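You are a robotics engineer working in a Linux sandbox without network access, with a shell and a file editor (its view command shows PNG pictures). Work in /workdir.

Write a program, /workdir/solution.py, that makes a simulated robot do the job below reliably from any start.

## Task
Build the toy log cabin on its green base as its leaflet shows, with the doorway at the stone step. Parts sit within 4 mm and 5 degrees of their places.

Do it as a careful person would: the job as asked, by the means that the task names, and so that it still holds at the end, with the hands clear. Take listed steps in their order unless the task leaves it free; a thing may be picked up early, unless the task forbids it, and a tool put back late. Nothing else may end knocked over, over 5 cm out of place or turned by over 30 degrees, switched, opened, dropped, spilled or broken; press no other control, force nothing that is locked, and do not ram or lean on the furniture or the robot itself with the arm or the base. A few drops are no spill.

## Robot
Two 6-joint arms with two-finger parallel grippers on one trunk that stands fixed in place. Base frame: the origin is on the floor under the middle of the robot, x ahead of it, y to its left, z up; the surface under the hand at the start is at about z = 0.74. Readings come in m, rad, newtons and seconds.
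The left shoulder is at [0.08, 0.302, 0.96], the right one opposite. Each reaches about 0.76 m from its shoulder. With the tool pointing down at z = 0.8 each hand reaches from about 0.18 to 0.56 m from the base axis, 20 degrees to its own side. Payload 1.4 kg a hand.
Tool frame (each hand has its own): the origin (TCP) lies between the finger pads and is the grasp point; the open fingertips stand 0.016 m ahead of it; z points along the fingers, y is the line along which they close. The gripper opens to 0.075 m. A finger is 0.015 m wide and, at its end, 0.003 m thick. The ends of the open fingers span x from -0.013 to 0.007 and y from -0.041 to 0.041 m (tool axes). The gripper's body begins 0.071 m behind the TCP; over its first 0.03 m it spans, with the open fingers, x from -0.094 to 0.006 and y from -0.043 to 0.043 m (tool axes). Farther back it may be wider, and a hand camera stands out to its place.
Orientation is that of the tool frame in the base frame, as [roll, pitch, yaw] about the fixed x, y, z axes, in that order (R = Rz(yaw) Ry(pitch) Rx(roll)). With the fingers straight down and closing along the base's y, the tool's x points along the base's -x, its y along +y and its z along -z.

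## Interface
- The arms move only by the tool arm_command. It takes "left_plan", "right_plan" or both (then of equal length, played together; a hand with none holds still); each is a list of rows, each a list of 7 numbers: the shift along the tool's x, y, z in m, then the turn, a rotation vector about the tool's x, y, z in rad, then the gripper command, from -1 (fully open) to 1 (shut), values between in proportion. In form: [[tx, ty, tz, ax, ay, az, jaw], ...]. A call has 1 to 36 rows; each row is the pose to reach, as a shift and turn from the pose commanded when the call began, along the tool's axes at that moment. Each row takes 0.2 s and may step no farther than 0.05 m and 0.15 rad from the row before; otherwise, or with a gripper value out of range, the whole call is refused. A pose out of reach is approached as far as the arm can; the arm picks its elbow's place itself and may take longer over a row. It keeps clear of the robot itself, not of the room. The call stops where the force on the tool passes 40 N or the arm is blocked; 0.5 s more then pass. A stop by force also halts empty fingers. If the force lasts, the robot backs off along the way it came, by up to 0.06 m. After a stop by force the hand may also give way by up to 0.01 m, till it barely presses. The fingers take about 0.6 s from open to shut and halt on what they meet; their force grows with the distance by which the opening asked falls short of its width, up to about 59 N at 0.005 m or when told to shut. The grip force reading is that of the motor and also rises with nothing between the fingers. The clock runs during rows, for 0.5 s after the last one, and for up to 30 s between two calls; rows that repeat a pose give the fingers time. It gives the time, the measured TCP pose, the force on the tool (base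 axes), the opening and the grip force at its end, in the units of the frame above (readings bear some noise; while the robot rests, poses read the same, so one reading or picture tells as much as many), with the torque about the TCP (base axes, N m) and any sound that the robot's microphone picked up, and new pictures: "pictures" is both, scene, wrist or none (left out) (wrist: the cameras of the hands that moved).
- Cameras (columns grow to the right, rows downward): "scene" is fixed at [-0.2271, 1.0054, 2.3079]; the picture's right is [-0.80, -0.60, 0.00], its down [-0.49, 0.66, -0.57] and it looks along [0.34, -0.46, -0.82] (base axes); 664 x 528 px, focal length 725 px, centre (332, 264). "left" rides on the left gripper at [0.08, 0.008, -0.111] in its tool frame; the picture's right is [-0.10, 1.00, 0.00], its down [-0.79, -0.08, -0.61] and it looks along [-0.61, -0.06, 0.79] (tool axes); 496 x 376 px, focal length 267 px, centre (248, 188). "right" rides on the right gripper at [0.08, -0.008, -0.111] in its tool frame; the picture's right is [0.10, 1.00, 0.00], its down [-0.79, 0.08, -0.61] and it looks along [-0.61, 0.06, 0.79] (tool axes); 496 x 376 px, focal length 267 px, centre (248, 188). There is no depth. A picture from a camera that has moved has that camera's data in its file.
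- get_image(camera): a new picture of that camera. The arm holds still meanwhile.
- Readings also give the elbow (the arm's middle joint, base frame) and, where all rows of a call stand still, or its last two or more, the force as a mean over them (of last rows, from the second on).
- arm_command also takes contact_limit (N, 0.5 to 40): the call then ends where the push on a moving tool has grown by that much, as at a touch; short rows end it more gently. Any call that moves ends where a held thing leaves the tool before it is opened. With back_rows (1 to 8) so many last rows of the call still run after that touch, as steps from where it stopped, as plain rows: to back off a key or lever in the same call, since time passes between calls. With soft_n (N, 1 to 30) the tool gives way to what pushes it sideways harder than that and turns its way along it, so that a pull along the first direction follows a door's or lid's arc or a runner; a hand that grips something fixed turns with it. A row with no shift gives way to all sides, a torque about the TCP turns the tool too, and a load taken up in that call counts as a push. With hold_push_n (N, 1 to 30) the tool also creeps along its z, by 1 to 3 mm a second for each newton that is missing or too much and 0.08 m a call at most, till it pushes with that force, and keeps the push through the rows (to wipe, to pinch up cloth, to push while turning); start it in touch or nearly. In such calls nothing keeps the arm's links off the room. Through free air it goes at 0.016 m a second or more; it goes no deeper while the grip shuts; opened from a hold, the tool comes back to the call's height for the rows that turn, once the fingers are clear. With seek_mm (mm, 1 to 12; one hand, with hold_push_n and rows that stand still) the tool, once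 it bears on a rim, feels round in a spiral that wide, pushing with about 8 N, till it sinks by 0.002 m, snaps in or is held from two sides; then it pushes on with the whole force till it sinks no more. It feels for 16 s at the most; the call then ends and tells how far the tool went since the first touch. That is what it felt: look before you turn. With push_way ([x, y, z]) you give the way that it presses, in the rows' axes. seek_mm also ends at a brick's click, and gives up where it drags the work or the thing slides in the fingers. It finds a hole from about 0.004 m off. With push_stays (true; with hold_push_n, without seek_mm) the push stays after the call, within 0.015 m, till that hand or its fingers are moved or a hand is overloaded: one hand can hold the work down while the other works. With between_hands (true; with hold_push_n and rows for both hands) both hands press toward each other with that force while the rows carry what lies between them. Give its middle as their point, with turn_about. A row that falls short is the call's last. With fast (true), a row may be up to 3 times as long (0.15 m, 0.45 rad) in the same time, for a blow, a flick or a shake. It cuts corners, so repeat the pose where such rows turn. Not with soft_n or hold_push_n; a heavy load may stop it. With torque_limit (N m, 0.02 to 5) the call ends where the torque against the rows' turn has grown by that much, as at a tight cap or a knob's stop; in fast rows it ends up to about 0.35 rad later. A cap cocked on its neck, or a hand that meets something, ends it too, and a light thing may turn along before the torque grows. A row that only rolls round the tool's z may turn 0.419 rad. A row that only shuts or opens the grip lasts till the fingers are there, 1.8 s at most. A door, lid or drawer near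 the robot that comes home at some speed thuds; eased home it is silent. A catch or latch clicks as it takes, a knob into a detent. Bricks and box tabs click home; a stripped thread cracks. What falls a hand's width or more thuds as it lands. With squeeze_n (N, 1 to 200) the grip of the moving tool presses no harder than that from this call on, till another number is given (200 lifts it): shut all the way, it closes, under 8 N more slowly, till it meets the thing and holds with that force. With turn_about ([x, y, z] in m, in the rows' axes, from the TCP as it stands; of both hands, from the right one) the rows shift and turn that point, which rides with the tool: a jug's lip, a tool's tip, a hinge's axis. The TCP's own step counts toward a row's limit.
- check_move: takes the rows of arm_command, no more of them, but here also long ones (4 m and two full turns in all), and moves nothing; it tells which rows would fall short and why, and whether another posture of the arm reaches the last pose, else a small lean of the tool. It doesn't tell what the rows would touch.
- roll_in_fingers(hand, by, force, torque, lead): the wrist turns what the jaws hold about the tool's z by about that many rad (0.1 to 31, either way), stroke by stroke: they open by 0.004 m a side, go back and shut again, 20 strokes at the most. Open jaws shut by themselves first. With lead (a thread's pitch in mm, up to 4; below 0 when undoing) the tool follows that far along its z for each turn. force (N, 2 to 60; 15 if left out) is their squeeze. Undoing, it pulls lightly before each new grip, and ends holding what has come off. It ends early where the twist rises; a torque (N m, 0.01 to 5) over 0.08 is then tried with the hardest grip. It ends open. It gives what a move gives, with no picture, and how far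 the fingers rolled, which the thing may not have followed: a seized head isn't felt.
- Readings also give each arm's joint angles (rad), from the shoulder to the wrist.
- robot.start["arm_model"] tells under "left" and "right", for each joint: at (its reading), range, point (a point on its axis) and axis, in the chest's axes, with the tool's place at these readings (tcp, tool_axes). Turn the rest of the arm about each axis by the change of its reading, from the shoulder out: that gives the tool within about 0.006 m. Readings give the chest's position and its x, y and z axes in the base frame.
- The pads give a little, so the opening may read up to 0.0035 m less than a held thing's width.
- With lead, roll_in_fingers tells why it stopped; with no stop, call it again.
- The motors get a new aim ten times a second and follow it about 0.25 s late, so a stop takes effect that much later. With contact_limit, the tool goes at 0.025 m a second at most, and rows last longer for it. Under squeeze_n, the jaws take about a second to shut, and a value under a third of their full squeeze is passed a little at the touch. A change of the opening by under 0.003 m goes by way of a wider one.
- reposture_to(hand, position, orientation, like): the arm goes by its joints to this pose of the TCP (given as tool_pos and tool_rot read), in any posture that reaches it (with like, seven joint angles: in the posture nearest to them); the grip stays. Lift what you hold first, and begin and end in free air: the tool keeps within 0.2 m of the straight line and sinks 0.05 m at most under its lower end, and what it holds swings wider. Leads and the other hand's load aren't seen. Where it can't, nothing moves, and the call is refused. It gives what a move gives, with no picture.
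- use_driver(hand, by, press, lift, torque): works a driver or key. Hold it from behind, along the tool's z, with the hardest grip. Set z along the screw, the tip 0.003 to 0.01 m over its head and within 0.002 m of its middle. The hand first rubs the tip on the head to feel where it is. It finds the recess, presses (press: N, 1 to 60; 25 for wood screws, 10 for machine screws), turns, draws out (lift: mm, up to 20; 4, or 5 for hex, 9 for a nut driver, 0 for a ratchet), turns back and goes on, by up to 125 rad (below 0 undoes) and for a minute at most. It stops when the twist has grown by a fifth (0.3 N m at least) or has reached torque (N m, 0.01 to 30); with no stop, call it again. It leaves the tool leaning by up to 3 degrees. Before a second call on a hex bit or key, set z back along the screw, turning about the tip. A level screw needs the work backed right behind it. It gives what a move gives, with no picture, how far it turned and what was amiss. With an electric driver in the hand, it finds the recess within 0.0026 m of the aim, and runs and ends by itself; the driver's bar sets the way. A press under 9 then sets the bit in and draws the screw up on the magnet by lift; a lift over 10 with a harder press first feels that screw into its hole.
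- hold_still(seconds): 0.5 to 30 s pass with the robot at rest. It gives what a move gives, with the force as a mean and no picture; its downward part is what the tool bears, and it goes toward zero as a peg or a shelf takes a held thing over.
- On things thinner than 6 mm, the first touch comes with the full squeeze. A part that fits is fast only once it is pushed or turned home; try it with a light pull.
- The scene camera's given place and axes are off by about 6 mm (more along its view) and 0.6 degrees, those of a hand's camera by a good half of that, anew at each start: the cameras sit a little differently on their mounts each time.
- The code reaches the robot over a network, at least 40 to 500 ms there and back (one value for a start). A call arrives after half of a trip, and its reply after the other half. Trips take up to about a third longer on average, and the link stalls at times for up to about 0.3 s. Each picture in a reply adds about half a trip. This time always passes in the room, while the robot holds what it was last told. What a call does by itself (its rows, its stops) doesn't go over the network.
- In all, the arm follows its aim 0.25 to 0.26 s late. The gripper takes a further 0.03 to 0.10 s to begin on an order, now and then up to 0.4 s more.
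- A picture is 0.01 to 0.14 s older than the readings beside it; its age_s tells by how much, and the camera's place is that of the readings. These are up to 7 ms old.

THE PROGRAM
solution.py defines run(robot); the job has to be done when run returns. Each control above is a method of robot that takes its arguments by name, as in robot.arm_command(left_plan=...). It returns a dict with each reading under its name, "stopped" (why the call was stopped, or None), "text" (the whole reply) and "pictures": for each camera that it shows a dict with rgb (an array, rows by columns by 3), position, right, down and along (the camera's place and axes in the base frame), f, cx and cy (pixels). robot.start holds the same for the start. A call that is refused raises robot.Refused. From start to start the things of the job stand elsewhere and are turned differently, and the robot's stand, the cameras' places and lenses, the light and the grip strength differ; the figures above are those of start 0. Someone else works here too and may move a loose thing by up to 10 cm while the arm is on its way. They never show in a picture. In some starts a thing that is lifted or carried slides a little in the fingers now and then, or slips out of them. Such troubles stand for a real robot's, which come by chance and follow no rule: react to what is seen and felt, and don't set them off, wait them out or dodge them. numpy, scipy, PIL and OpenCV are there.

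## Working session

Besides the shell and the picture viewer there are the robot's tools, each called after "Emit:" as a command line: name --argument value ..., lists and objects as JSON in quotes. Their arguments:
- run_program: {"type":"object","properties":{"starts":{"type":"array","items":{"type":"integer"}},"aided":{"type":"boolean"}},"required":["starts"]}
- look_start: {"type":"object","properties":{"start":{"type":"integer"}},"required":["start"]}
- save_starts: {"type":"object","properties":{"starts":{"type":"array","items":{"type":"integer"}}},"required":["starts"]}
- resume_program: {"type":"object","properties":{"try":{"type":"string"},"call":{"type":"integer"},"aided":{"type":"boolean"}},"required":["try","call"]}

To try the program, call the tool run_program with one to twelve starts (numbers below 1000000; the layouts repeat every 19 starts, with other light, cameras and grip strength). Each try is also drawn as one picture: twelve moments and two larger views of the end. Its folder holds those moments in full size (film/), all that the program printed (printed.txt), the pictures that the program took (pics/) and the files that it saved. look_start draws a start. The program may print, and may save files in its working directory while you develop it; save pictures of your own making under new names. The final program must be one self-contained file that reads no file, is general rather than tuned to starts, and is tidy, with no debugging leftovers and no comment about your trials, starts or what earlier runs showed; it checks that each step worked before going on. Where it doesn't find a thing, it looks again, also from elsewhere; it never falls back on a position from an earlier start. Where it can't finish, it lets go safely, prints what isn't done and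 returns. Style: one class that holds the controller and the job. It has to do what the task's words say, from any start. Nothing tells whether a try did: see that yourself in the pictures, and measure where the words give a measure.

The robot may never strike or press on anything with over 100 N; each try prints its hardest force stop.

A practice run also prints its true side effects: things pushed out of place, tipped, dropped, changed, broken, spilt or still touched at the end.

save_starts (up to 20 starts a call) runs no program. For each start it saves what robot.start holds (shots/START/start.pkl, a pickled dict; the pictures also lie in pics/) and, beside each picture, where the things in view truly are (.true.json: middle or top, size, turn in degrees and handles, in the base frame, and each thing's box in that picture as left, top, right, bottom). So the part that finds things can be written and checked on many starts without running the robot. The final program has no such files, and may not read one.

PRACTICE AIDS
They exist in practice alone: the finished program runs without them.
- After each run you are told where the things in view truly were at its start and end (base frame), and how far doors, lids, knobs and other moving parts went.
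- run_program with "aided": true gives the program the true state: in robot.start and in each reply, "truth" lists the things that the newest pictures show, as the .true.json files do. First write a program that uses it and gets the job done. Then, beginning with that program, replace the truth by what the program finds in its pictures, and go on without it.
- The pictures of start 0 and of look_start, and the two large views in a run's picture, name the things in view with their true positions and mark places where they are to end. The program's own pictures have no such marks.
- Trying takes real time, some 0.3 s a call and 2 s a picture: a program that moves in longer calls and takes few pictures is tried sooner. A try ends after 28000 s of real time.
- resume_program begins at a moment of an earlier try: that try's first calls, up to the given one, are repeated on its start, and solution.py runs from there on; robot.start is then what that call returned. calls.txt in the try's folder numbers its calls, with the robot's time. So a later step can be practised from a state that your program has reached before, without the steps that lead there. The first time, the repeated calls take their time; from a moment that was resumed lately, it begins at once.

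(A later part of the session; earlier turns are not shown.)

View /workdir/v/sc0.png

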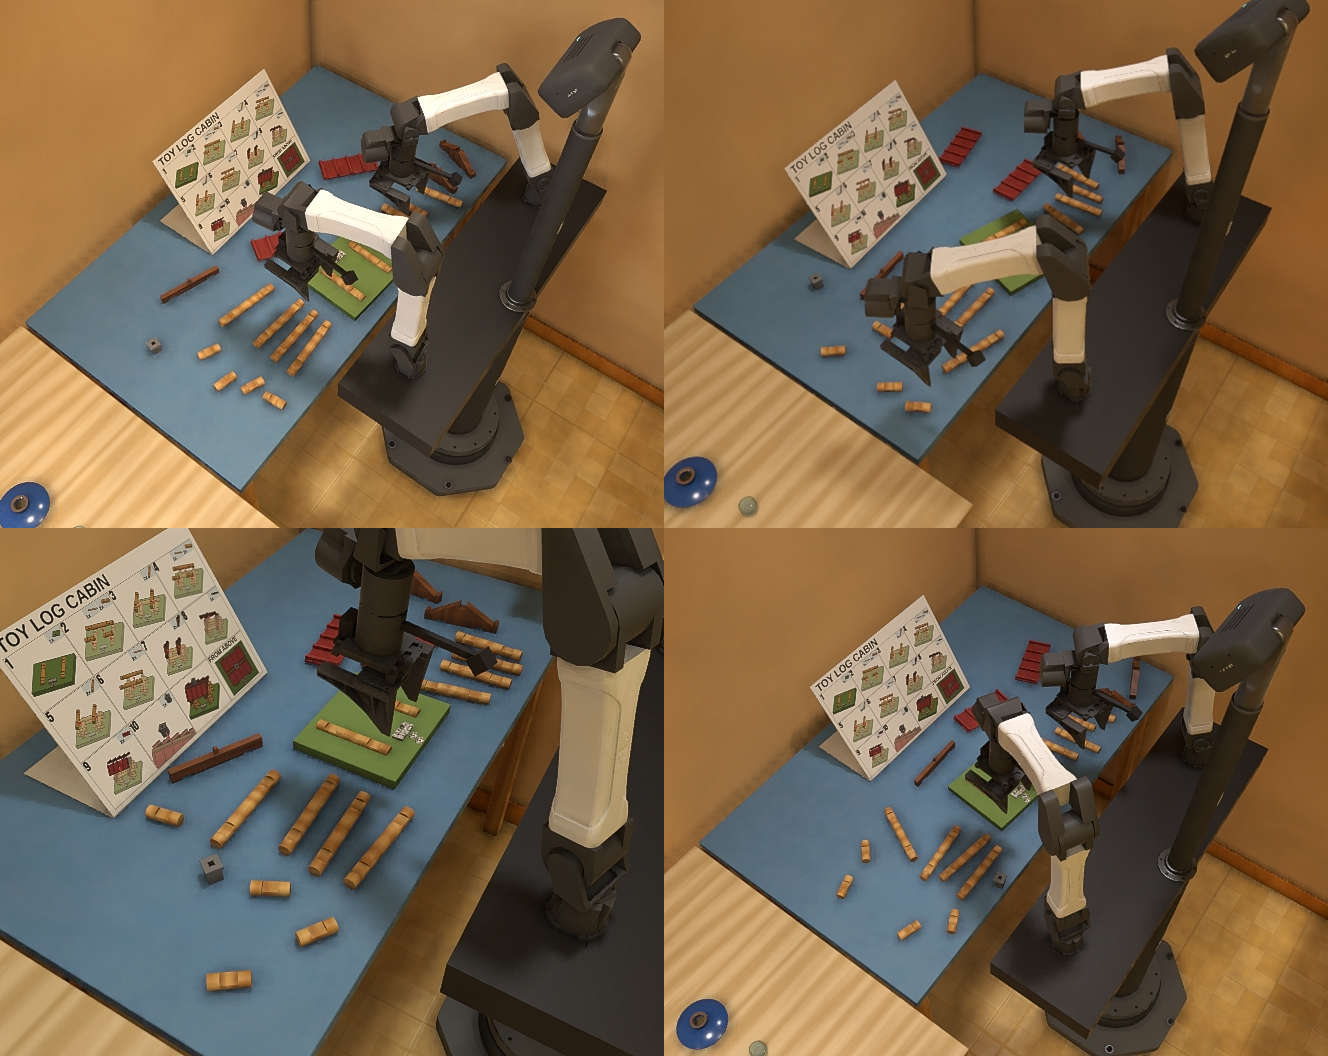

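View /workdir/v/sc4.png

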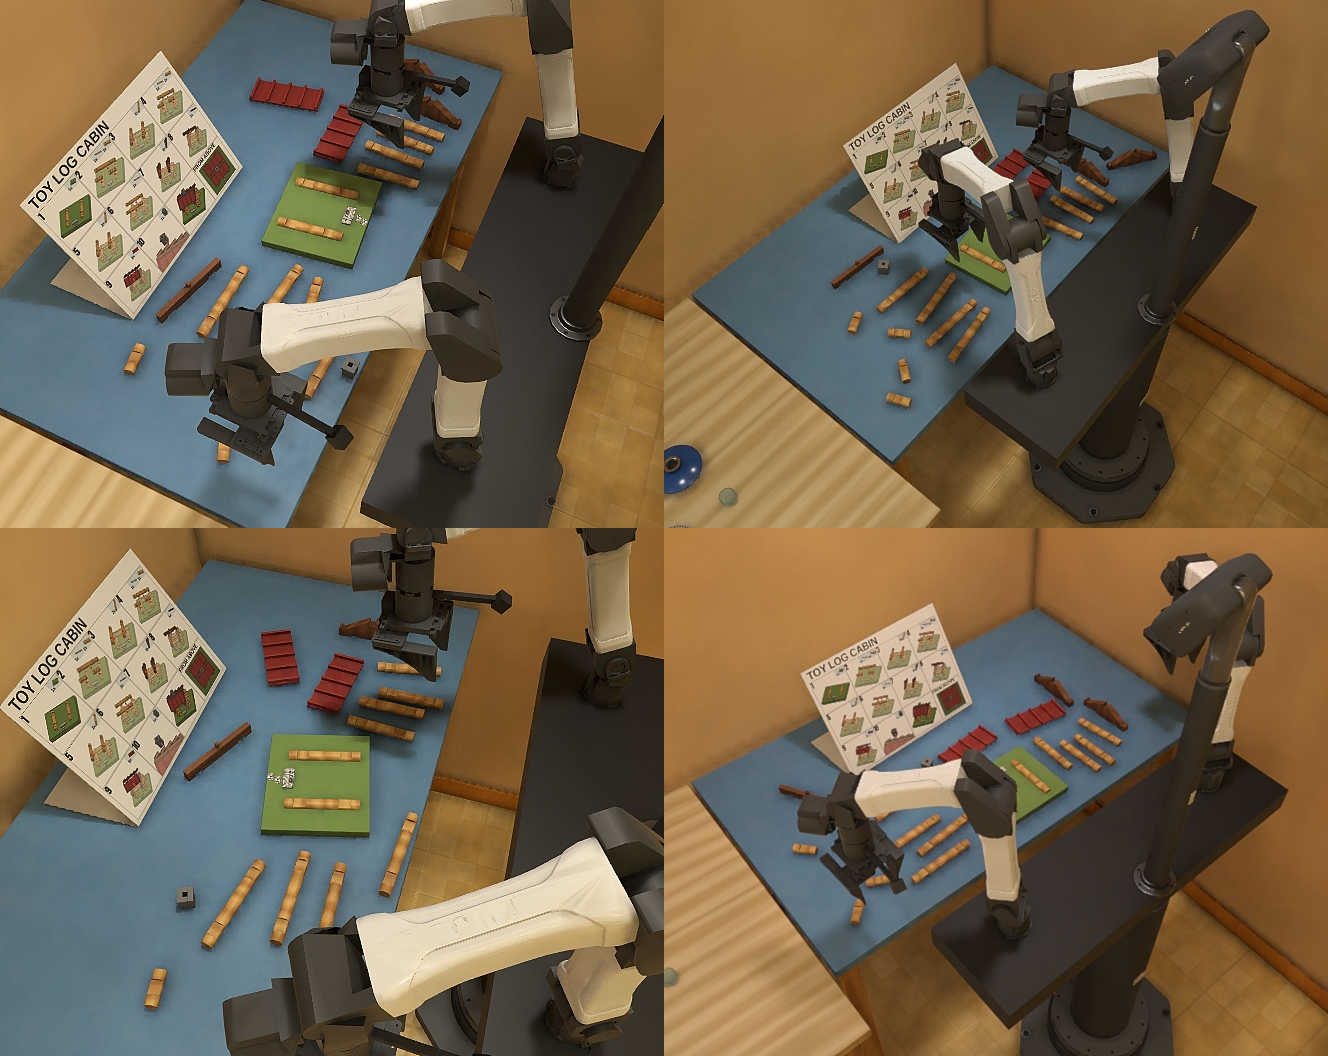

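View /workdir/v/sc8.png

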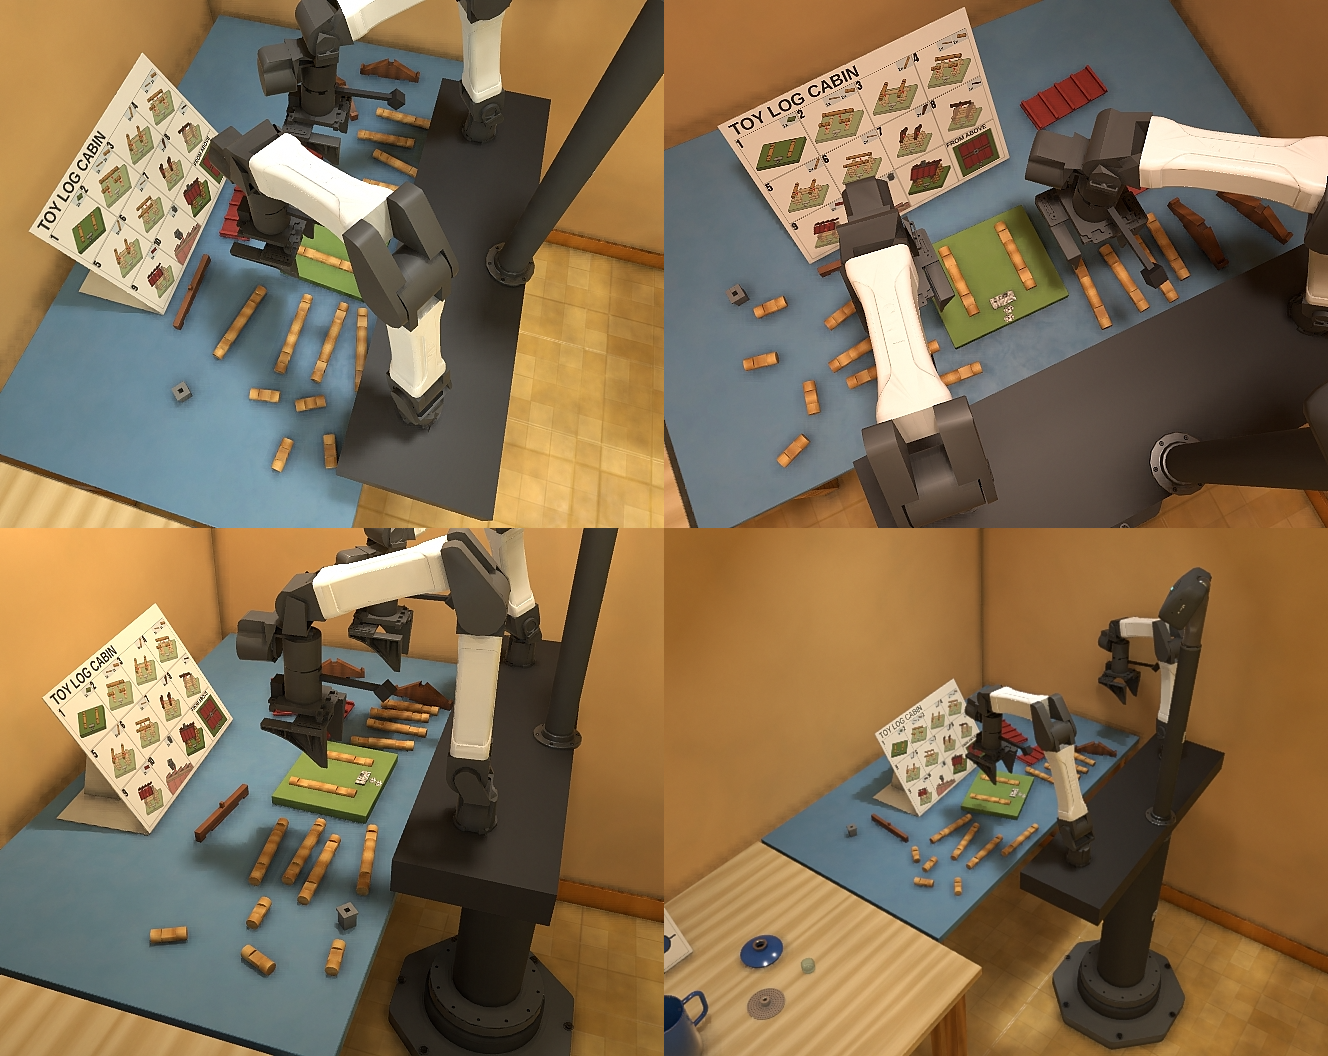

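View /workdir/v/sc12.png

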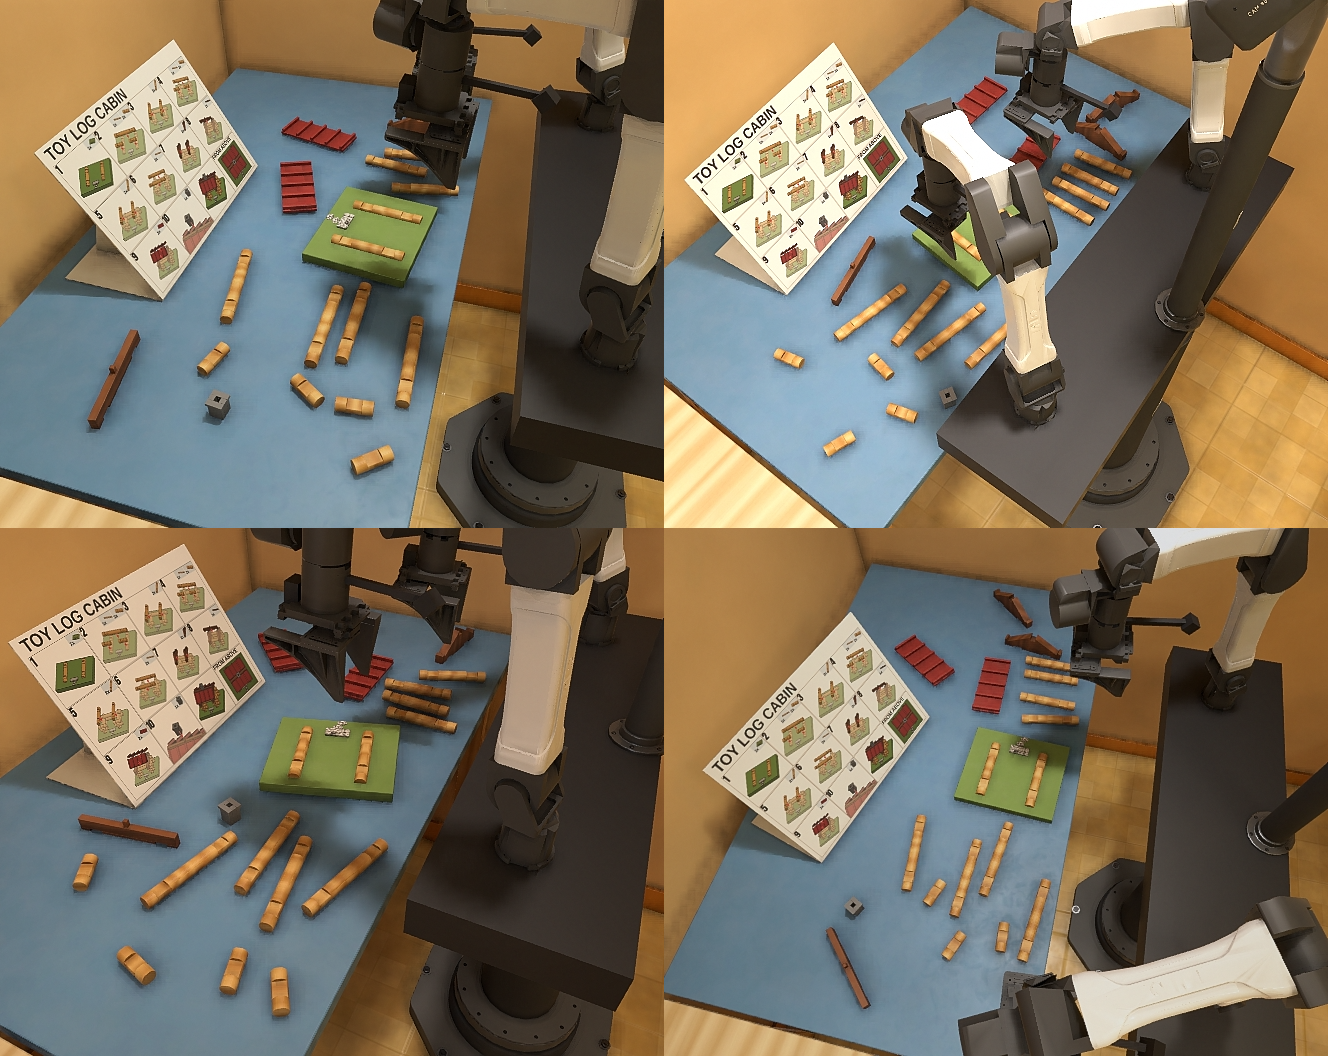

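View /workdir/v/sc16.png

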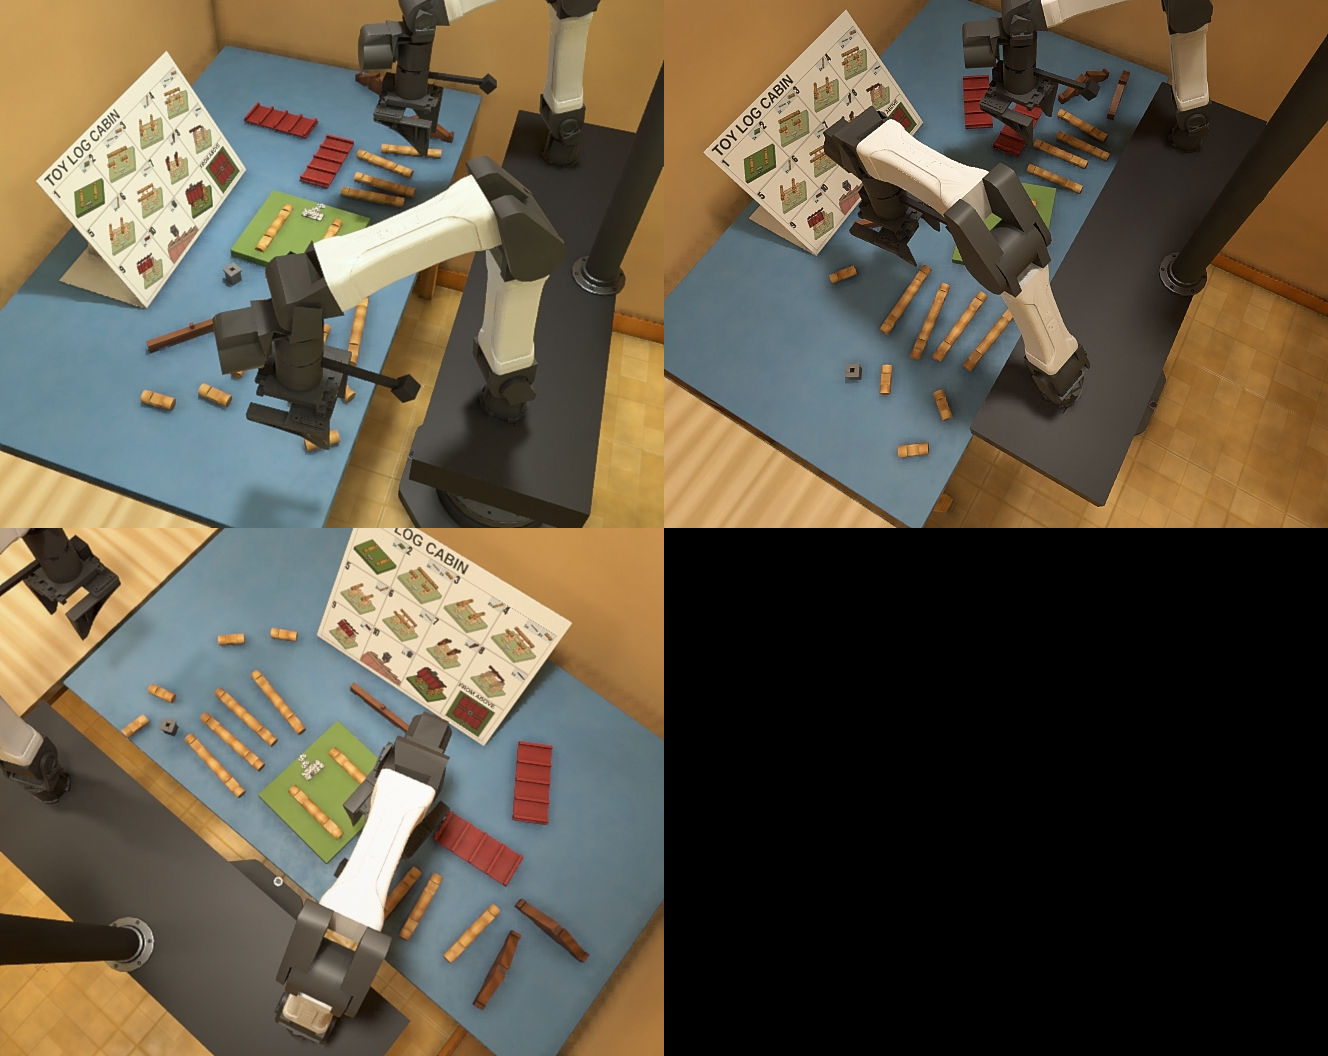

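Emit:
look_start --start 6

```text
clock: 0.0
left_tool_pos: [0.2669, 0.4502, 0.9595]
left_tool_rot: [-3.128, -0.03, -3.129]
left_contact_force: [0.3, -0.3, 0.0]
left_moment: [-0.01, 0.0, 0.01]
left_width: 0.0751
left_grasp_force: 0.1
left_joint angles: [-0.539, 0.11, 0.0, 1.796, 1.267, 1.574, -0.527]
left_elbow: [0.1011, 0.3248, 1.2242]
right_tool_pos: [0.3494, -0.1821, 0.9628]
right_tool_rot: [3.121, 0.009, -3.129]
right_contact_force: [-0.2, -0.9, 0.6]
right_moment: [0.01, -0.01, 0.03]
right_width: 0.075
right_grasp_force: 0.1
right_joint angles: [0.333, 0.3, 0.0, 1.546, 1.281, 1.553, 0.321]
right_elbow: [0.1513, -0.2698, 1.2104]
chest position: [0.0001, 0.0, 0.96]
chest axes: [[1.0, 0.0, 0.0], [0.0, 1.0, 0.0], [0.0, 0.0, 1.0]]
pictures: runs/002_start6/pics/000_scene.png, runs/002_start6/pics/000_right.png, runs/002_start6/pics/000_left.png
```

```bash
cd /workdir; python3 -c "
import pickle, numpy as np, cv2, json
s=pickle.load(open('shots/2/start.pkl','rb'))
p=s['pictures']['scene']
im=p['rgb'][:,:,::-1]
src=np.float32([[-12,112],[193,-6],[268,146],[123,290]])
cv2.imwrite('v/a.png',cv2.resize(im[0:300,0:280],None,fx=4,fy=4,interpolation=cv2.INTER_CUBIC))
ims=[]
for i in [2,6,9,12]:
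    s=pickle.load(open(f'shots/{i}/start.pkl','rb'))
    ims.append(np.hstack([s['pictures']['left']['rgb'],s['pictures']['right']['rgb']])[:,:,::-1])
cv2.imwrite('v/b.png',np.vstack(ims))
"
```

```text
(no output)
```

View /workdir/runs/002_start6/pics/000_scene.png

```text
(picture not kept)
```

View /workdir/v/a.png

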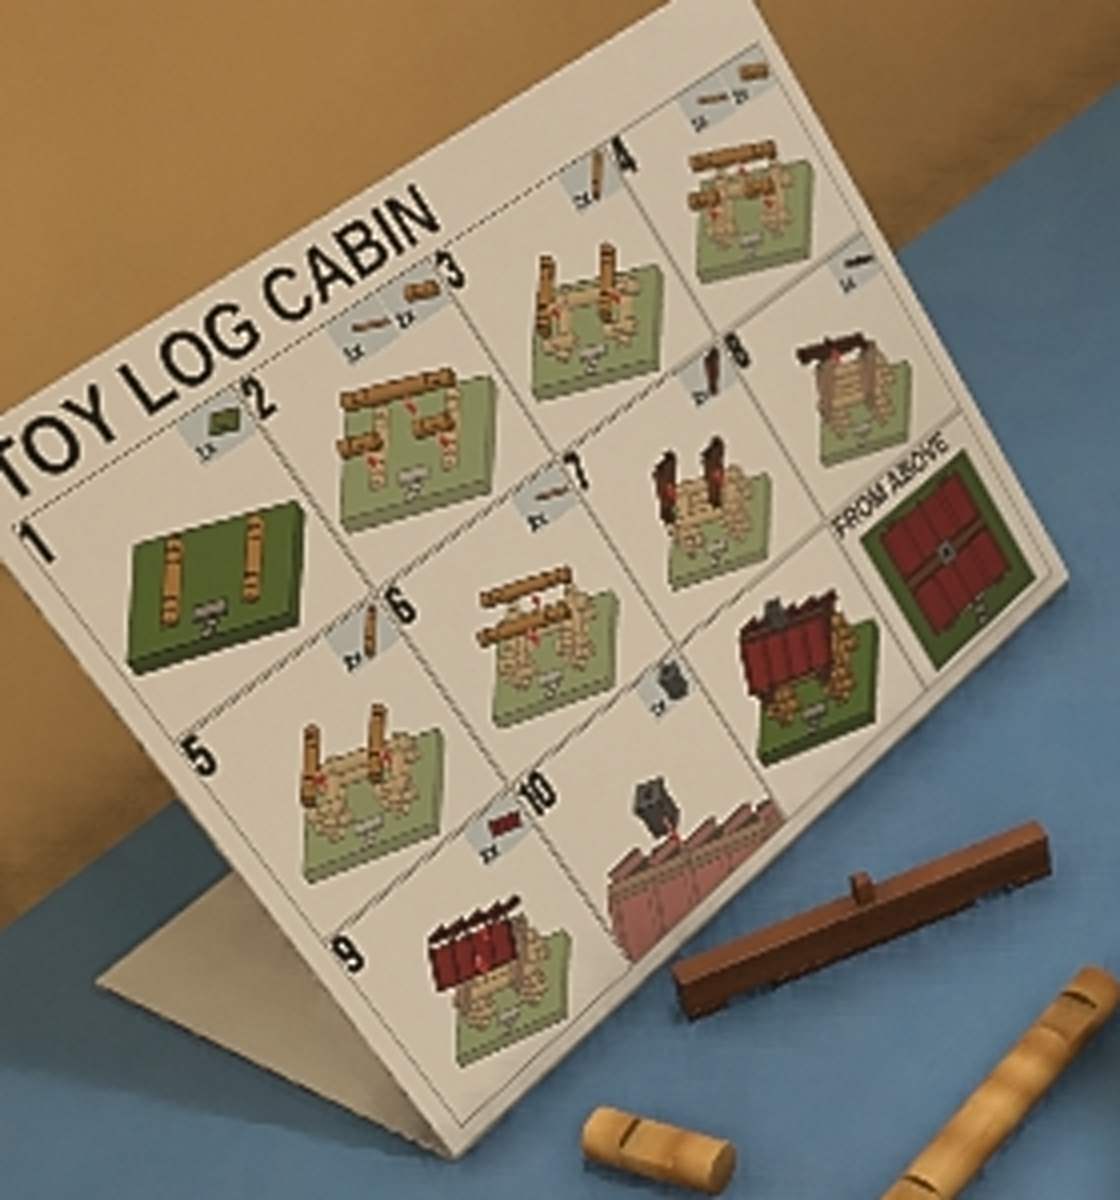

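View /workdir/v/b.png

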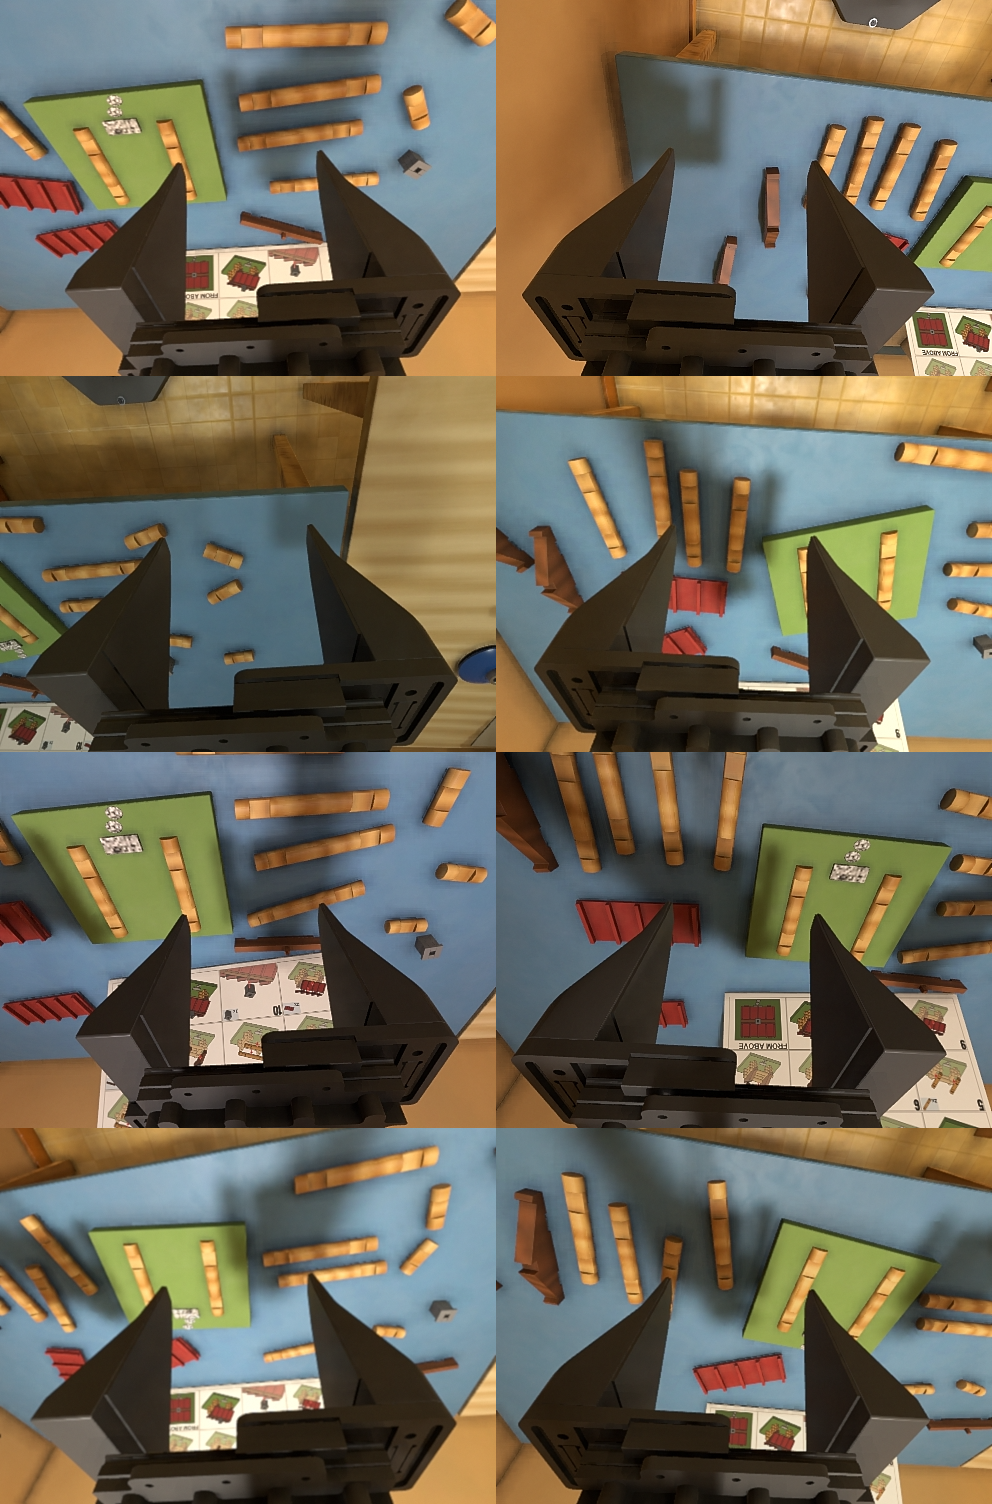

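```bash
cd /workdir; cat > kin.py <<'EOF'
import numpy as np
from scipy.spatial.transform import Rotation as Rot
def rv(v): return Rot.from_rotvec(v).as_matrix()
def logm(R): return Rot.from_matrix(R).as_rotvec()
def rpy(a): return Rot.from_euler('xyz',a).as_matrix()
def pose(R,p):
    T=np.eye(4);T[:3,:3]=R;T[:3,3]=p;return T
def inv(T): return pose(T[:3,:3].T,-T[:3,:3].T@T[:3,3])
J=[0,1,3,4,5,6]
class Arm:
    def __init__(s,start,hand):
        m=start['arm_model'][hand]
        c=np.array(start['chest position']);A=np.array(start['chest axes']).T
        s.at=np.array(m['at'])[J];s.lim=np.array(m['range'])[J]
        s.pt=np.array(m['point'])[J]@A.T+c
        s.ax=np.array(m['axis'])[J]@A.T; s.ax/=np.linalg.norm(s.ax,axis=1)[:,None]
        R=A@np.array(m['tool_axes']).T
        s.T0=pose(Rot.from_matrix(R).as_matrix(),A@np.array(m['tcp'])+c)
    def fk(s,q,jac=False):
        T=np.eye(4);P=[];X=[]
        for i in range(6):
            P.append(T[:3,:3]@s.pt[i]+T[:3,3]);X.append(T[:3,:3]@s.ax[i])
            R=rv(s.ax[i]*(q[i]-s.at[i]));T=T@pose(R,s.pt[i]-R@s.pt[i])
        T=T@s.T0
        if not jac:return T
        P=np.array(P);X=np.array(X)
        return T,np.vstack([np.cross(X,T[:3,3]-P).T,X.T]),P
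    def ik(s,G,q):
        q=np.array(q,float)
        for it in range(80):
            T,Jm,_=s.fk(q,True)
            e=np.r_[G[:3,3]-T[:3,3],logm(G[:3,:3]@T[:3,:3].T)]
            if np.abs(e).max()<1e-5:break
            d=np.linalg.solve(Jm.T@Jm+1e-4*np.eye(6),Jm.T@e)
            q=np.clip(q+d/max(1,np.abs(d).max()/.3),s.lim[:,0],s.lim[:,1])
        return q,np.linalg.norm(e[:3]),np.linalg.norm(e[3:])
EOF
python3 -c "
from kin import *
import pickle
np.set_printoptions(precision=4,suppress=True,linewidth=150)
S=[pickle.load(open(f'shots/{i}/start.pkl','rb')) for i in range(19)]
for h in ['left','right']:
    a=Arm(S[0],h)
    for s in S[:8]:
        q=np.array(s['arm_model'][h]['at'])[J]
        T=a.fk(q); Tm=pose(rpy(s[h+'_tool_rot']),s[h+'_tool_pos'])
        p=s['pictures'][h]; C=pose(np.array([p['right'],p['down'],p['along']]).T,p['position'])
        X=inv(Tm)@C
        print(h,(T[:3,3]-Tm[:3,3])*1000,np.degrees(logm(T[:3,:3]@Tm[:3,:3].T)),X[:3,3],X[:3,2],X[:3,0],p['f'],p['cx'],p['cy'])
    print(a.fk(np.array([0,0,np.pi/2,np.pi/2,np.pi/2,0]),True))
for s in S: print([ (c,s['pictures'][c]['f'],s['pictures'][c]['rgb'].shape) for c in ['scene','left','right']])
"

```

```text
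left [-0.1332  0.117  -0.1   ] [ 0.0171  0.0417 -0.0338] [ 0.0797  0.0074 -0.1104] [-0.6088 -0.0605  0.791 ] [-0.0959  0.9954  0.0024] 267.3 248.0 188.0
left [-0.0322  0.1099 -0.0371] [-0.0432 -0.0338 -0.0095] [ 0.0815  0.0081 -0.1101] [-0.6097 -0.0596  0.7904] [-0.098   0.9952 -0.0005] 267.3 248.0 188.0
left [ 0.0385 -0.0822 -0.0538] [ 0.0362 -0.0016 -0.0036] [ 0.0807  0.0065 -0.1099] [-0.6088 -0.0604  0.791 ] [-0.0973  0.9952  0.0012] 267.3 248.0 188.0
left [-0.0501  0.1212 -0.1713] [-0.0448  0.0057 -0.0367] [ 0.0814  0.0089 -0.1099] [-0.6092 -0.0606  0.7907] [-0.0997  0.995  -0.0005] 267.3 248.0 188.0
left [-0.0269  0.2664 -0.1398] [-0.0327 -0.0434  0.0771] [ 0.0809  0.0089 -0.1101] [-0.609  -0.0592  0.791 ] [-0.096   0.9953  0.0005] 267.3 248.0 188.0
left [-0.0005  0.1577 -0.0951] [ 0.005  -0.0392  0.0239] [ 0.0796  0.0086 -0.1074] [-0.6097 -0.0602  0.7902] [-0.0981  0.9951  0.    ] 267.3 248.0 188.0
left [-0.2151  0.0218 -0.0596] [ 0.0038 -0.0561  0.0356] [ 0.0798  0.0072 -0.1101] [-0.6098 -0.0603  0.7903] [-0.0979  0.9952  0.0004] 267.3 248.0 188.0
left [0.1235 0.04   0.0178] [ 0.0049 -0.019  -0.007 ] [ 0.0809  0.0068 -0.1101] [-0.6114 -0.0599  0.789 ] [-0.0984  0.9951 -0.0007] 267.3 248.0 188.0
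(array([[-1.    , -0.0005,  0.    ,  0.2809],
       [-0.0005,  1.    , -0.0001,  0.3001],
       [-0.    , -0.0001, -1.    ,  1.0437],
       [ 0.    ,  0.    ,  0.    ,  1.    ]]), array([[ 0.0001,  0.0837, -0.1804, -0.2404, -0.0001,  0.    ],
       [-0.221 ,  0.    , -0.0001, -0.0001,  0.1663, -0.044 ],
       [ 0.    , -0.201 , -0.2011,  0.044 ,  0.0001,  0.    ],
       [ 0.    , -0.0005, -0.0005, -0.0005,  1.    ,  0.    ],
       [ 0.    ,  1.    ,  1.    ,  1.    ,  0.0005,  0.0001],
       [-1.    ,  0.    ,  0.    , -0.    , -0.    ,  1.    ]]), array([[0.0599, 0.3   , 0.9191],
       [0.0799, 0.3   , 0.96  ],
       [0.0798, 0.3   , 1.224 ],
       [0.3249, 0.3001, 1.284 ],
       [0.3644, 0.3001, 1.21  ],
       [0.3249, 0.3002, 1.1747]]))
right [0.1081 0.0078 0.    ] [-0.0214  0.0214 -0.0578] [ 0.0809 -0.0078 -0.1107] [-0.6088  0.058   0.7911] [0.0985 0.9951 0.0029] 267.3 248.0 188.0
right [ 0.1088 -0.0265  0.0251] [ 0.0055 -0.0213 -0.0183] [ 0.0798 -0.0073 -0.1106] [-0.6094  0.0604  0.7905] [ 0.0968  0.9953 -0.0014] 267.3 248.0 188.0
right [-0.0406  0.0601  0.0386] [ 0.0365 -0.0347 -0.0263] [ 0.0812 -0.0069 -0.1106] [-0.6096  0.0587  0.7906] [0.097  0.9953 0.0011] 267.3 248.0 188.0
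right [ 0.0329  0.0211 -0.1228] [-0.0423 -0.0283  0.0484] [ 0.0793 -0.0079 -0.1102] [-0.61    0.0596  0.7902] [ 0.0968  0.9953 -0.0004] 267.3 248.0 188.0
right [-0.04    0.2035  0.1723] [-0.0107 -0.0112  0.0007] [ 0.08   -0.0076 -0.1108] [-0.6085  0.0599  0.7912] [ 0.098   0.9951 -0.    ] 267.3 248.0 188.0
right [-0.0354 -0.0115 -0.1059] [ 0.0655 -0.0698 -0.009 ] [ 0.0798 -0.008  -0.1105] [-0.6103  0.0599  0.7898] [ 0.0963  0.9954 -0.0009] 267.3 248.0 188.0
right [-0.0021 -0.0579 -0.2433] [-0.0148  0.0376 -0.0053] [ 0.0812 -0.0082 -0.1102] [-0.6086  0.0586  0.7914] [0.0963 0.9954 0.0004] 267.3 248.0 188.0
right [ 0.0053  0.0752 -0.1802] [ 0.0122  0.0463 -0.0068] [ 0.0804 -0.0069 -0.1106] [-0.6108  0.0594  0.7897] [ 0.0965  0.9954 -0.0002] 267.3 248.0 188.0
(array([[-1.    , -0.0004,  0.    ,  0.2811],
       [-0.0004,  1.    , -0.0001, -0.2999],
       [-0.    , -0.0001, -1.    ,  1.0436],
       [ 0.    ,  0.    ,  0.    ,  1.    ]]), array([[-0.0001,  0.0836, -0.1804, -0.2404,  0.0001,  0.    ],
       [ 0.221 ,  0.    , -0.0001, -0.0001, -0.1663,  0.044 ],
       [ 0.    , -0.2009, -0.201 ,  0.044 ,  0.    , -0.    ],
       [ 0.    , -0.0004, -0.0004, -0.0004, -1.    ,  0.0001],
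       [ 0.    ,  1.    ,  1.    ,  1.    , -0.0004, -0.0001],
       [ 1.    ,  0.    , -0.    ,  0.    , -0.    , -1.    ]]), array([[ 0.0601, -0.3   ,  0.9191],
       [ 0.0802, -0.2999,  0.96  ],
       [ 0.0801, -0.3   ,  1.224 ],
       [ 0.3251, -0.2998,  1.284 ],
       [ 0.3647, -0.2998,  1.2099],
       [ 0.3251, -0.2999,  1.1747]]))
[('scene', 725.3, (528, 664, 3)), ('left', 267.3, (376, 496, 3)), ('right', 267.3, (376, 496, 3))]
[('scene', 725.3, (528, 664, 3)), ('left', 267.3, (376, 496, 3)), ('right', 267.3, (376, 496, 3))]
[('scene', 682.2, (528, 664, 3)), ('left', 267.3, (376, 496, 3)), ('right', 267.3, (376, 496, 3))]
[('scene', 725.3, (528, 664, 3)), ('left', 267.3, (376, 496, 3)), ('right', 267.3, (376, 496, 3))]
[('scene', 725.3, (528, 664, 3)), ('left', 267.3, (376, 496, 3)), ('right', 267.3, (376, 496, 3))]
[('scene', 725.3, (528, 664, 3)), ('left', 267.3, (376, 496, 3)), ('right', 267.3, (376, 496, 3))]
[('scene', 605.9, (528, 664, 3)), ('left', 267.3, (376, 496, 3)), ('right', 267.3, (376, 496, 3))]
[('scene', 725.3, (528, 664, 3)), ('left', 267.3, (376, 496, 3)), ('right', 267.3, (376, 496, 3))]
[('scene', 519.4, (528, 664, 3)), ('left', 267.3, (376, 496, 3)), ('right', 267.3, (376, 496, 3))]
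[('scene', 636.9, (528, 664, 3)), ('left', 267.3, (376, 496, 3)), ('right', 267.3, (376, 496, 3))]
[('scene', 725.3, (528, 664, 3)), ('left', 267.3, (376, 496, 3)), ('right', 267.3, (376, 496, 3))]
[('scene', 725.3, (528, 664, 3)), ('left', 267.3, (376, 496, 3)), ('right', 267.3, (376, 496, 3))]
[('scene', 605.3, (528, 664, 3)), ('left', 267.3, (376, 496, 3)), ('right', 267.3, (376, 496, 3))]
[('scene', 725.3, (528, 664, 3)), ('left', 267.3, (376, 496, 3)), ('right', 267.3, (376, 496, 3))]
[('scene', 610.3, (528, 664, 3)), ('left', 267.3, (376, 496, 3)), ('right', 267.3, (376, 496, 3))]
[('scene', 507.4, (528, 664, 3)), ('left', 267.3, (376, 496, 3)), ('right', 267.3, (376, 496, 3))]
[('scene', 725.3, (528, 664, 3)), ('left', 267.3, (376, 496, 3)), ('right', 267.3, (376, 496, 3))]
[('scene', 527.8, (528, 664, 3)), ('left', 267.3, (376, 496, 3)), ('right', 267.3, (376, 496, 3))]
[('scene', 589.4, (528, 664, 3)), ('left', 267.3, (376, 496, 3)), ('right', 267.3, (376, 496, 3))]
```

```bash
cd /workdir; python3 -c "
from kin import *
import pickle
s=pickle.load(open('shots/10/start.pkl','rb'));p=s['pictures']['scene']
def g(u,v,z):
    d=p['along']+p['right']*(u-p['cx'])/p['f']+p['down']*(v-p['cy'])/p['f']
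    return (p['position']+d*(z-p['position'][2])/d[2]).round(3)
print('ridge',g(221,283,.755),g(196,304,.755),g(246,259,.755),'chim',g(346,387,.76),'leaf',g(150,305,.74),g(232,187,.74), 'base',g(340,250,.76))
"
cat > exp_lib.py <<'EOF'
import pickle, os
class Ex:
    def __init__(s,robot):
        s.r=robot; s.last=robot.start; s.n=0
        s.arm={h:Arm(robot.start,h) for h in ('left','right')} if 'arm_model' in robot.start else None
        s.jaw={'left':-1,'right':-1}; s.log=[]
        s.cmd={h:s.T(h) for h in s.jaw}
    def T(s,h): return pose(rpy(s.last[h+'_tool_rot']),s.last[h+'_tool_pos'])
    def q(s,h): return np.array(s.last[h+'_joint angles'])[J]
    def go(s,h,G,pic=None,step=.04,hold=0,tag='',**kw):
        D=inv(s.cmd[h])@G; w=logm(D[:3,:3]); t=D[:3,3]
        n=int(max(1,np.ceil(np.linalg.norm(t)/step),np.ceil(np.linalg.norm(w)/.14)))
        rows=[[*map(float,t*k/n),*map(float,w*k/n),s.jaw[h]] for k in range(1,n+1)]
        rows+= [rows[-1]]*hold
        if pic: kw['pictures']=pic
        s.last=r=s.r.arm_command(**{h+'_plan':rows},**kw)
        s.cmd[h]=G
        M=s.T(h)
        print(tag,h,'t %.1f'%r['clock'],'err mm',((M[:3,3]-G[:3,3])*1000).round(1),'deg',np.degrees(logm(M[:3,:3]@G[:3,:3].T)).round(2),'F',r[h+'_contact_force'],'w',r[h+'_width'],r['stopped'])
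        s.log.append(dict(tag=tag,hand=h,cmd=G,reply=dict(r)))
        return r
    def save(s): pickle.dump(s.log,open('log.pkl','wb'))
DOWN=np.diag([-1.,1,-1])
def tool(p,yaw=0,pitch=0,roll=0):
    return pose(rv([0,0,np.radians(yaw)])@rv([np.radians(roll),0,0])@rv([0,-np.radians(pitch),0])@DOWN,p)
def look(h,target,dist,yaw,pitch,roll=0,row=110):
    # tool pose for which the target shows at the given row of the hand camera
    T=tool([0,0,0],yaw,pitch,roll); sg=1 if h=='left' else -1
    c=np.array([.08,.008*sg,-.111]); al=np.array([-.61,-.06*sg,.79]); dn=np.array([-.79,-.08*sg,-.61])
    d=al+dn*(row-188)/267; d/=np.linalg.norm(d)
    T[:3,3]=np.array(target)-T[:3,:3]@(c+d*dist)
    return T
EOF
cat > e1.py <<'EOF'
def run(robot):
    print(os.getcwd(), os.listdir('.'), os.path.exists('/workdir/kin.py'))
    e=Ex(robot)
    r=e.go('left',tool([.35,.3,1.0]),tag='up'); print(r['text']); print(r.keys())
    print(robot.check_move(left_plan=[[-.5,0,0,0,0,0,-1]]))
    e.go('right',tool([.3,-.3,1.0]),tag='park')
    for k,(y,z) in enumerate([(.25,.86),(.12,.86),(.0,.86),(.0,.77),(.12,.77),(.25,.77)]):
        e.go('left',look('left',[.70 if z>.8 else .64,y,z+.03],.25,-10,45),pic='wrist',tag='leaf')
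    e.go('left',tool([.4,.3,.95]),tag='up')
    for yaw,pitch in [(0,0),(-90,0),(0,30),(60,20)]:
        e.go('left',look('left',[.30,.372,.75],.2,yaw,pitch),pic='wrist',tag='long')
    e.go('left',tool([.4,.3,.95]),tag='up')
    for yaw,pitch in [(0,0),(-90,0),(0,30)]:
        e.go('left',look('left',[.353,.113,.765],.24,yaw,pitch),pic='wrist',tag='base')
    e.go('left',tool([.3,.35,1.0]),tag='up')
    for yaw,pitch in [(0,0),(90,0),(0,35)]:
        e.go('right',look('right',[.447,-.106,.75],.2,yaw,pitch),pic='wrist',tag='roof')
    for yaw,pitch in [(0,20),(70,20),(80,40)]:
        e.go('right',look('right',[.502,-.317,.77],.21,yaw,pitch),pic='wrist',tag='gable')
    e.save()
EOF
cat kin.py exp_lib.py e1.py > solution.py
```

```text
ridge [0.526 0.278 0.755] [0.542 0.349 0.755] [0.513 0.191 0.755] chim [0.219 0.465 0.76 ] leaf [0.631 0.362 0.74 ] [ 0.67  -0.081  0.74 ] base [0.344 0.11  0.76 ]
```

Emit:
run_program --starts '[10]' --aided true

```text
start 10: the program ran to its end; ended at 59 s after 25 calls; force stops 0; side effects: none; picture: runs/003_start10/film.png
truly, at the start (base frame, m): cabin base middle [0.353, 0.113, 0.756], turned -91.0 degrees; short log middle [0.214, 0.55, 0.75], turned -84.0 degrees; short log middle [0.358, 0.501, 0.75], turned -91.0 degrees; long log middle [0.229, 0.323, 0.75], turned -80.0 degrees; medium log middle [0.302, -0.042, 0.75], turned 9.0 degrees; medium log middle [0.289, -0.113, 0.75], turned -2.0 degrees; short log middle [0.321, 0.59, 0.75], turned 157.0 degrees; short log middle [0.471, 0.587, 0.75], turned -155.0 degrees; long log middle [0.3, 0.372, 0.75], turned -91.0 degrees; medium log middle [0.296, -0.169, 0.75], turned 4.0 degrees; medium log middle [0.283, -0.212, 0.75], turned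 -1.0 degrees; long log middle [0.34, 0.336, 0.75], turned -91.0 degrees; long log middle [0.4, 0.355, 0.75], turned -86.0 degrees; gable middle [0.266, -0.264, 0.765], turned -103.0 degrees; roof panel middle [0.447, -0.106, 0.749], turned -94.0 degrees; gable middle [0.502, -0.317, 0.765], turned -68.0 degrees
truly, at the end (base frame, m): cabin base middle [0.353, 0.113, 0.756], turned -91.0 degrees; short log middle [0.214, 0.55, 0.75], turned -84.0 degrees; short log middle [0.358, 0.501, 0.75], turned -91.0 degrees; long log middle [0.229, 0.323, 0.75], turned -80.0 degrees; medium log middle [0.302, -0.042, 0.75], turned 9.0 degrees; medium log middle [0.289, -0.113, 0.75], turned -2.0 degrees; short log middle [0.321, 0.59, 0.75], turned 157.0 degrees; short log middle [0.471, 0.587, 0.75], turned -155.0 degrees; long log middle [0.3, 0.372, 0.75], turned -91.0 degrees; medium log middle [0.296, -0.169, 0.75], turned 4.0 degrees; medium log middle [0.283, -0.212, 0.75], turned -1.0 degrees; long log middle [0.34, 0.336, 0.75], turned -91.0 degrees; long log middle [0.4, 0.355, 0.75], turned -86.0 degrees; gable middle [0.266, -0.264, 0.765], turned -103.0 degrees; roof panel middle [0.447, -0.106, 0.749], turned -94.0 degrees; gable middle [0.502, -0.317, 0.765], turned -68.0 degrees
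64, 0.067, 0.019], 'yaw': -94.0, 'tilt': 0, 'foot_top_z': [0.74, 0.759]}, {'name': 'gable', 'centre': [0.502, -0.317, 0.765], 'size': [0.018, 0.152, 0.05], 'yaw': -68.0, 'tilt': 0, 'foot_top_z': [0.74, 0.79]}], 'pictures': {}}
park right t 3.7 err mm [ 0.9 -1.3 -6.5] deg [-1.    0.42 -2.32] F [-1.5, 0.5, -4.7] w 0.0749 None
leaf left t 6.0 err mm [-16.3   7.5  -6.2] deg [0.49 3.48 1.82] F [-10.4, 1.7, -2.3] w 0.075 None
leaf left t 7.9 err mm [ 0.6 -4.  10.2] deg [-0.6  -1.73 -1.99] F [-13.9, 3.7, -4.1] w 0.075 None
leaf left t 9.5 err mm [  0.7 -10.   14.1] deg [-1.65 -2.47 -2.32] F [-14.1, 8.2, -5.6] w 0.075 None
leaf left t 11.1 err mm [-11.5   5.2 -28.1] deg [ 3.13  4.99 -1.34] F [11.5, -8.1, -2.3] w 0.075 None
leaf left t 12.7 err mm [ -4.6   6.1 -15.9] deg [1.62 2.78 2.4 ] F [9.3, -2.6, -2.2] w 0.075 None
leaf left t 14.6 err mm [ -3.1   4.  -13.6] deg [0.74 2.63 2.19] F [9.9, -0.8, -1.2] w 0.075 None
up left t 16.8 err mm [ 7.4 -5.2  1.7] deg [-1.1  -3.37 -1.33] F [-9.9, 0.5, -3.7] w 0.075 None
long left t 18.6 err mm [-12.   -9.3  -2.9] deg [-1.61  3.88  0.95] F [7.5, 0.3, -1.5] w 0.075 None
long left t 22.0 err mm [-5.4 -1.2 -3.1] deg [-0.85  2.08  2.8 ] F [7.1, 2.8, -1.9] w 0.075 None
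long left t 25.4 err mm [-4.8 -0.  -2.2] deg [ 0.68  2.2  -2.26] F [6.6, 1.1, -0.5] w 0.075 None
long left t 28.0 err mm [ 2.1 -0.8  0.2] deg [-0.2  -1.55 -2.34] F [-7.2, 1.7, 0.2] w 0.075 None
up left t 30.7 err mm [8.  2.9 1.2] deg [ 0.96 -3.48  2.29] F [-9.5, -0.6, -3.0] w 0.075 None
base left t 32.8 err mm [-1.6  2.2  9.6] deg [ 0.37 -0.58 -1.69] F [-0.5, -0.3, 3.9] w 0.075 None
base left t 36.3 err mm [-2.6  6.1 -6.8] deg [2.08 1.52 2.73] F [9.1, -5.0, -1.1] w 0.075 None
base left t 39.8 err mm [-3.7  3.5 -5.2] deg [ 1.44  2.35 -1.74] F [5.4, -3.6, 0.1] w 0.075 None
up left t 42.2 err mm [ 9.4  1.3 -2.9] deg [ 1.46 -3.01  2.02] F [-6.2, -1.1, -4.3] w 0.075 None
roof right t 44.7 err mm [-2.4 -6.7  3.7] deg [-0.43 -0.52  0.78] F [-10.4, -5.7, -0.7] w 0.0749 None
roof right t 48.1 err mm [ -4.1  -7.2 -10.8] deg [-1.85  1.63 -2.73] F [12.4, 6.0, -2.2] w 0.0749 None
roof right t 51.5 err mm [ -5.7  -4.6 -11.3] deg [-1.71  3.26  2.53] F [8.1, 2.8, -3.7] w 0.0749 None
gable right t 53.8 err mm [ 6.3 -3.1  6.2] deg [-1.25 -3.07 -2.29] F [-8.8, 0.4, 0.0] w 0.0749 None
gable right t 56.7 err mm [ 3.  -0.3  5.7] deg [-1.09 -1.41 -2.22] F [-10.6, 3.1, -1.1] w 0.0749 None
gable right t 58.4 err mm [ 1.7 20.3 16.4] deg [ 0.28 -0.74  0.93] F [-10.5, 12.7, 2.7] w 0.0749 None
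```

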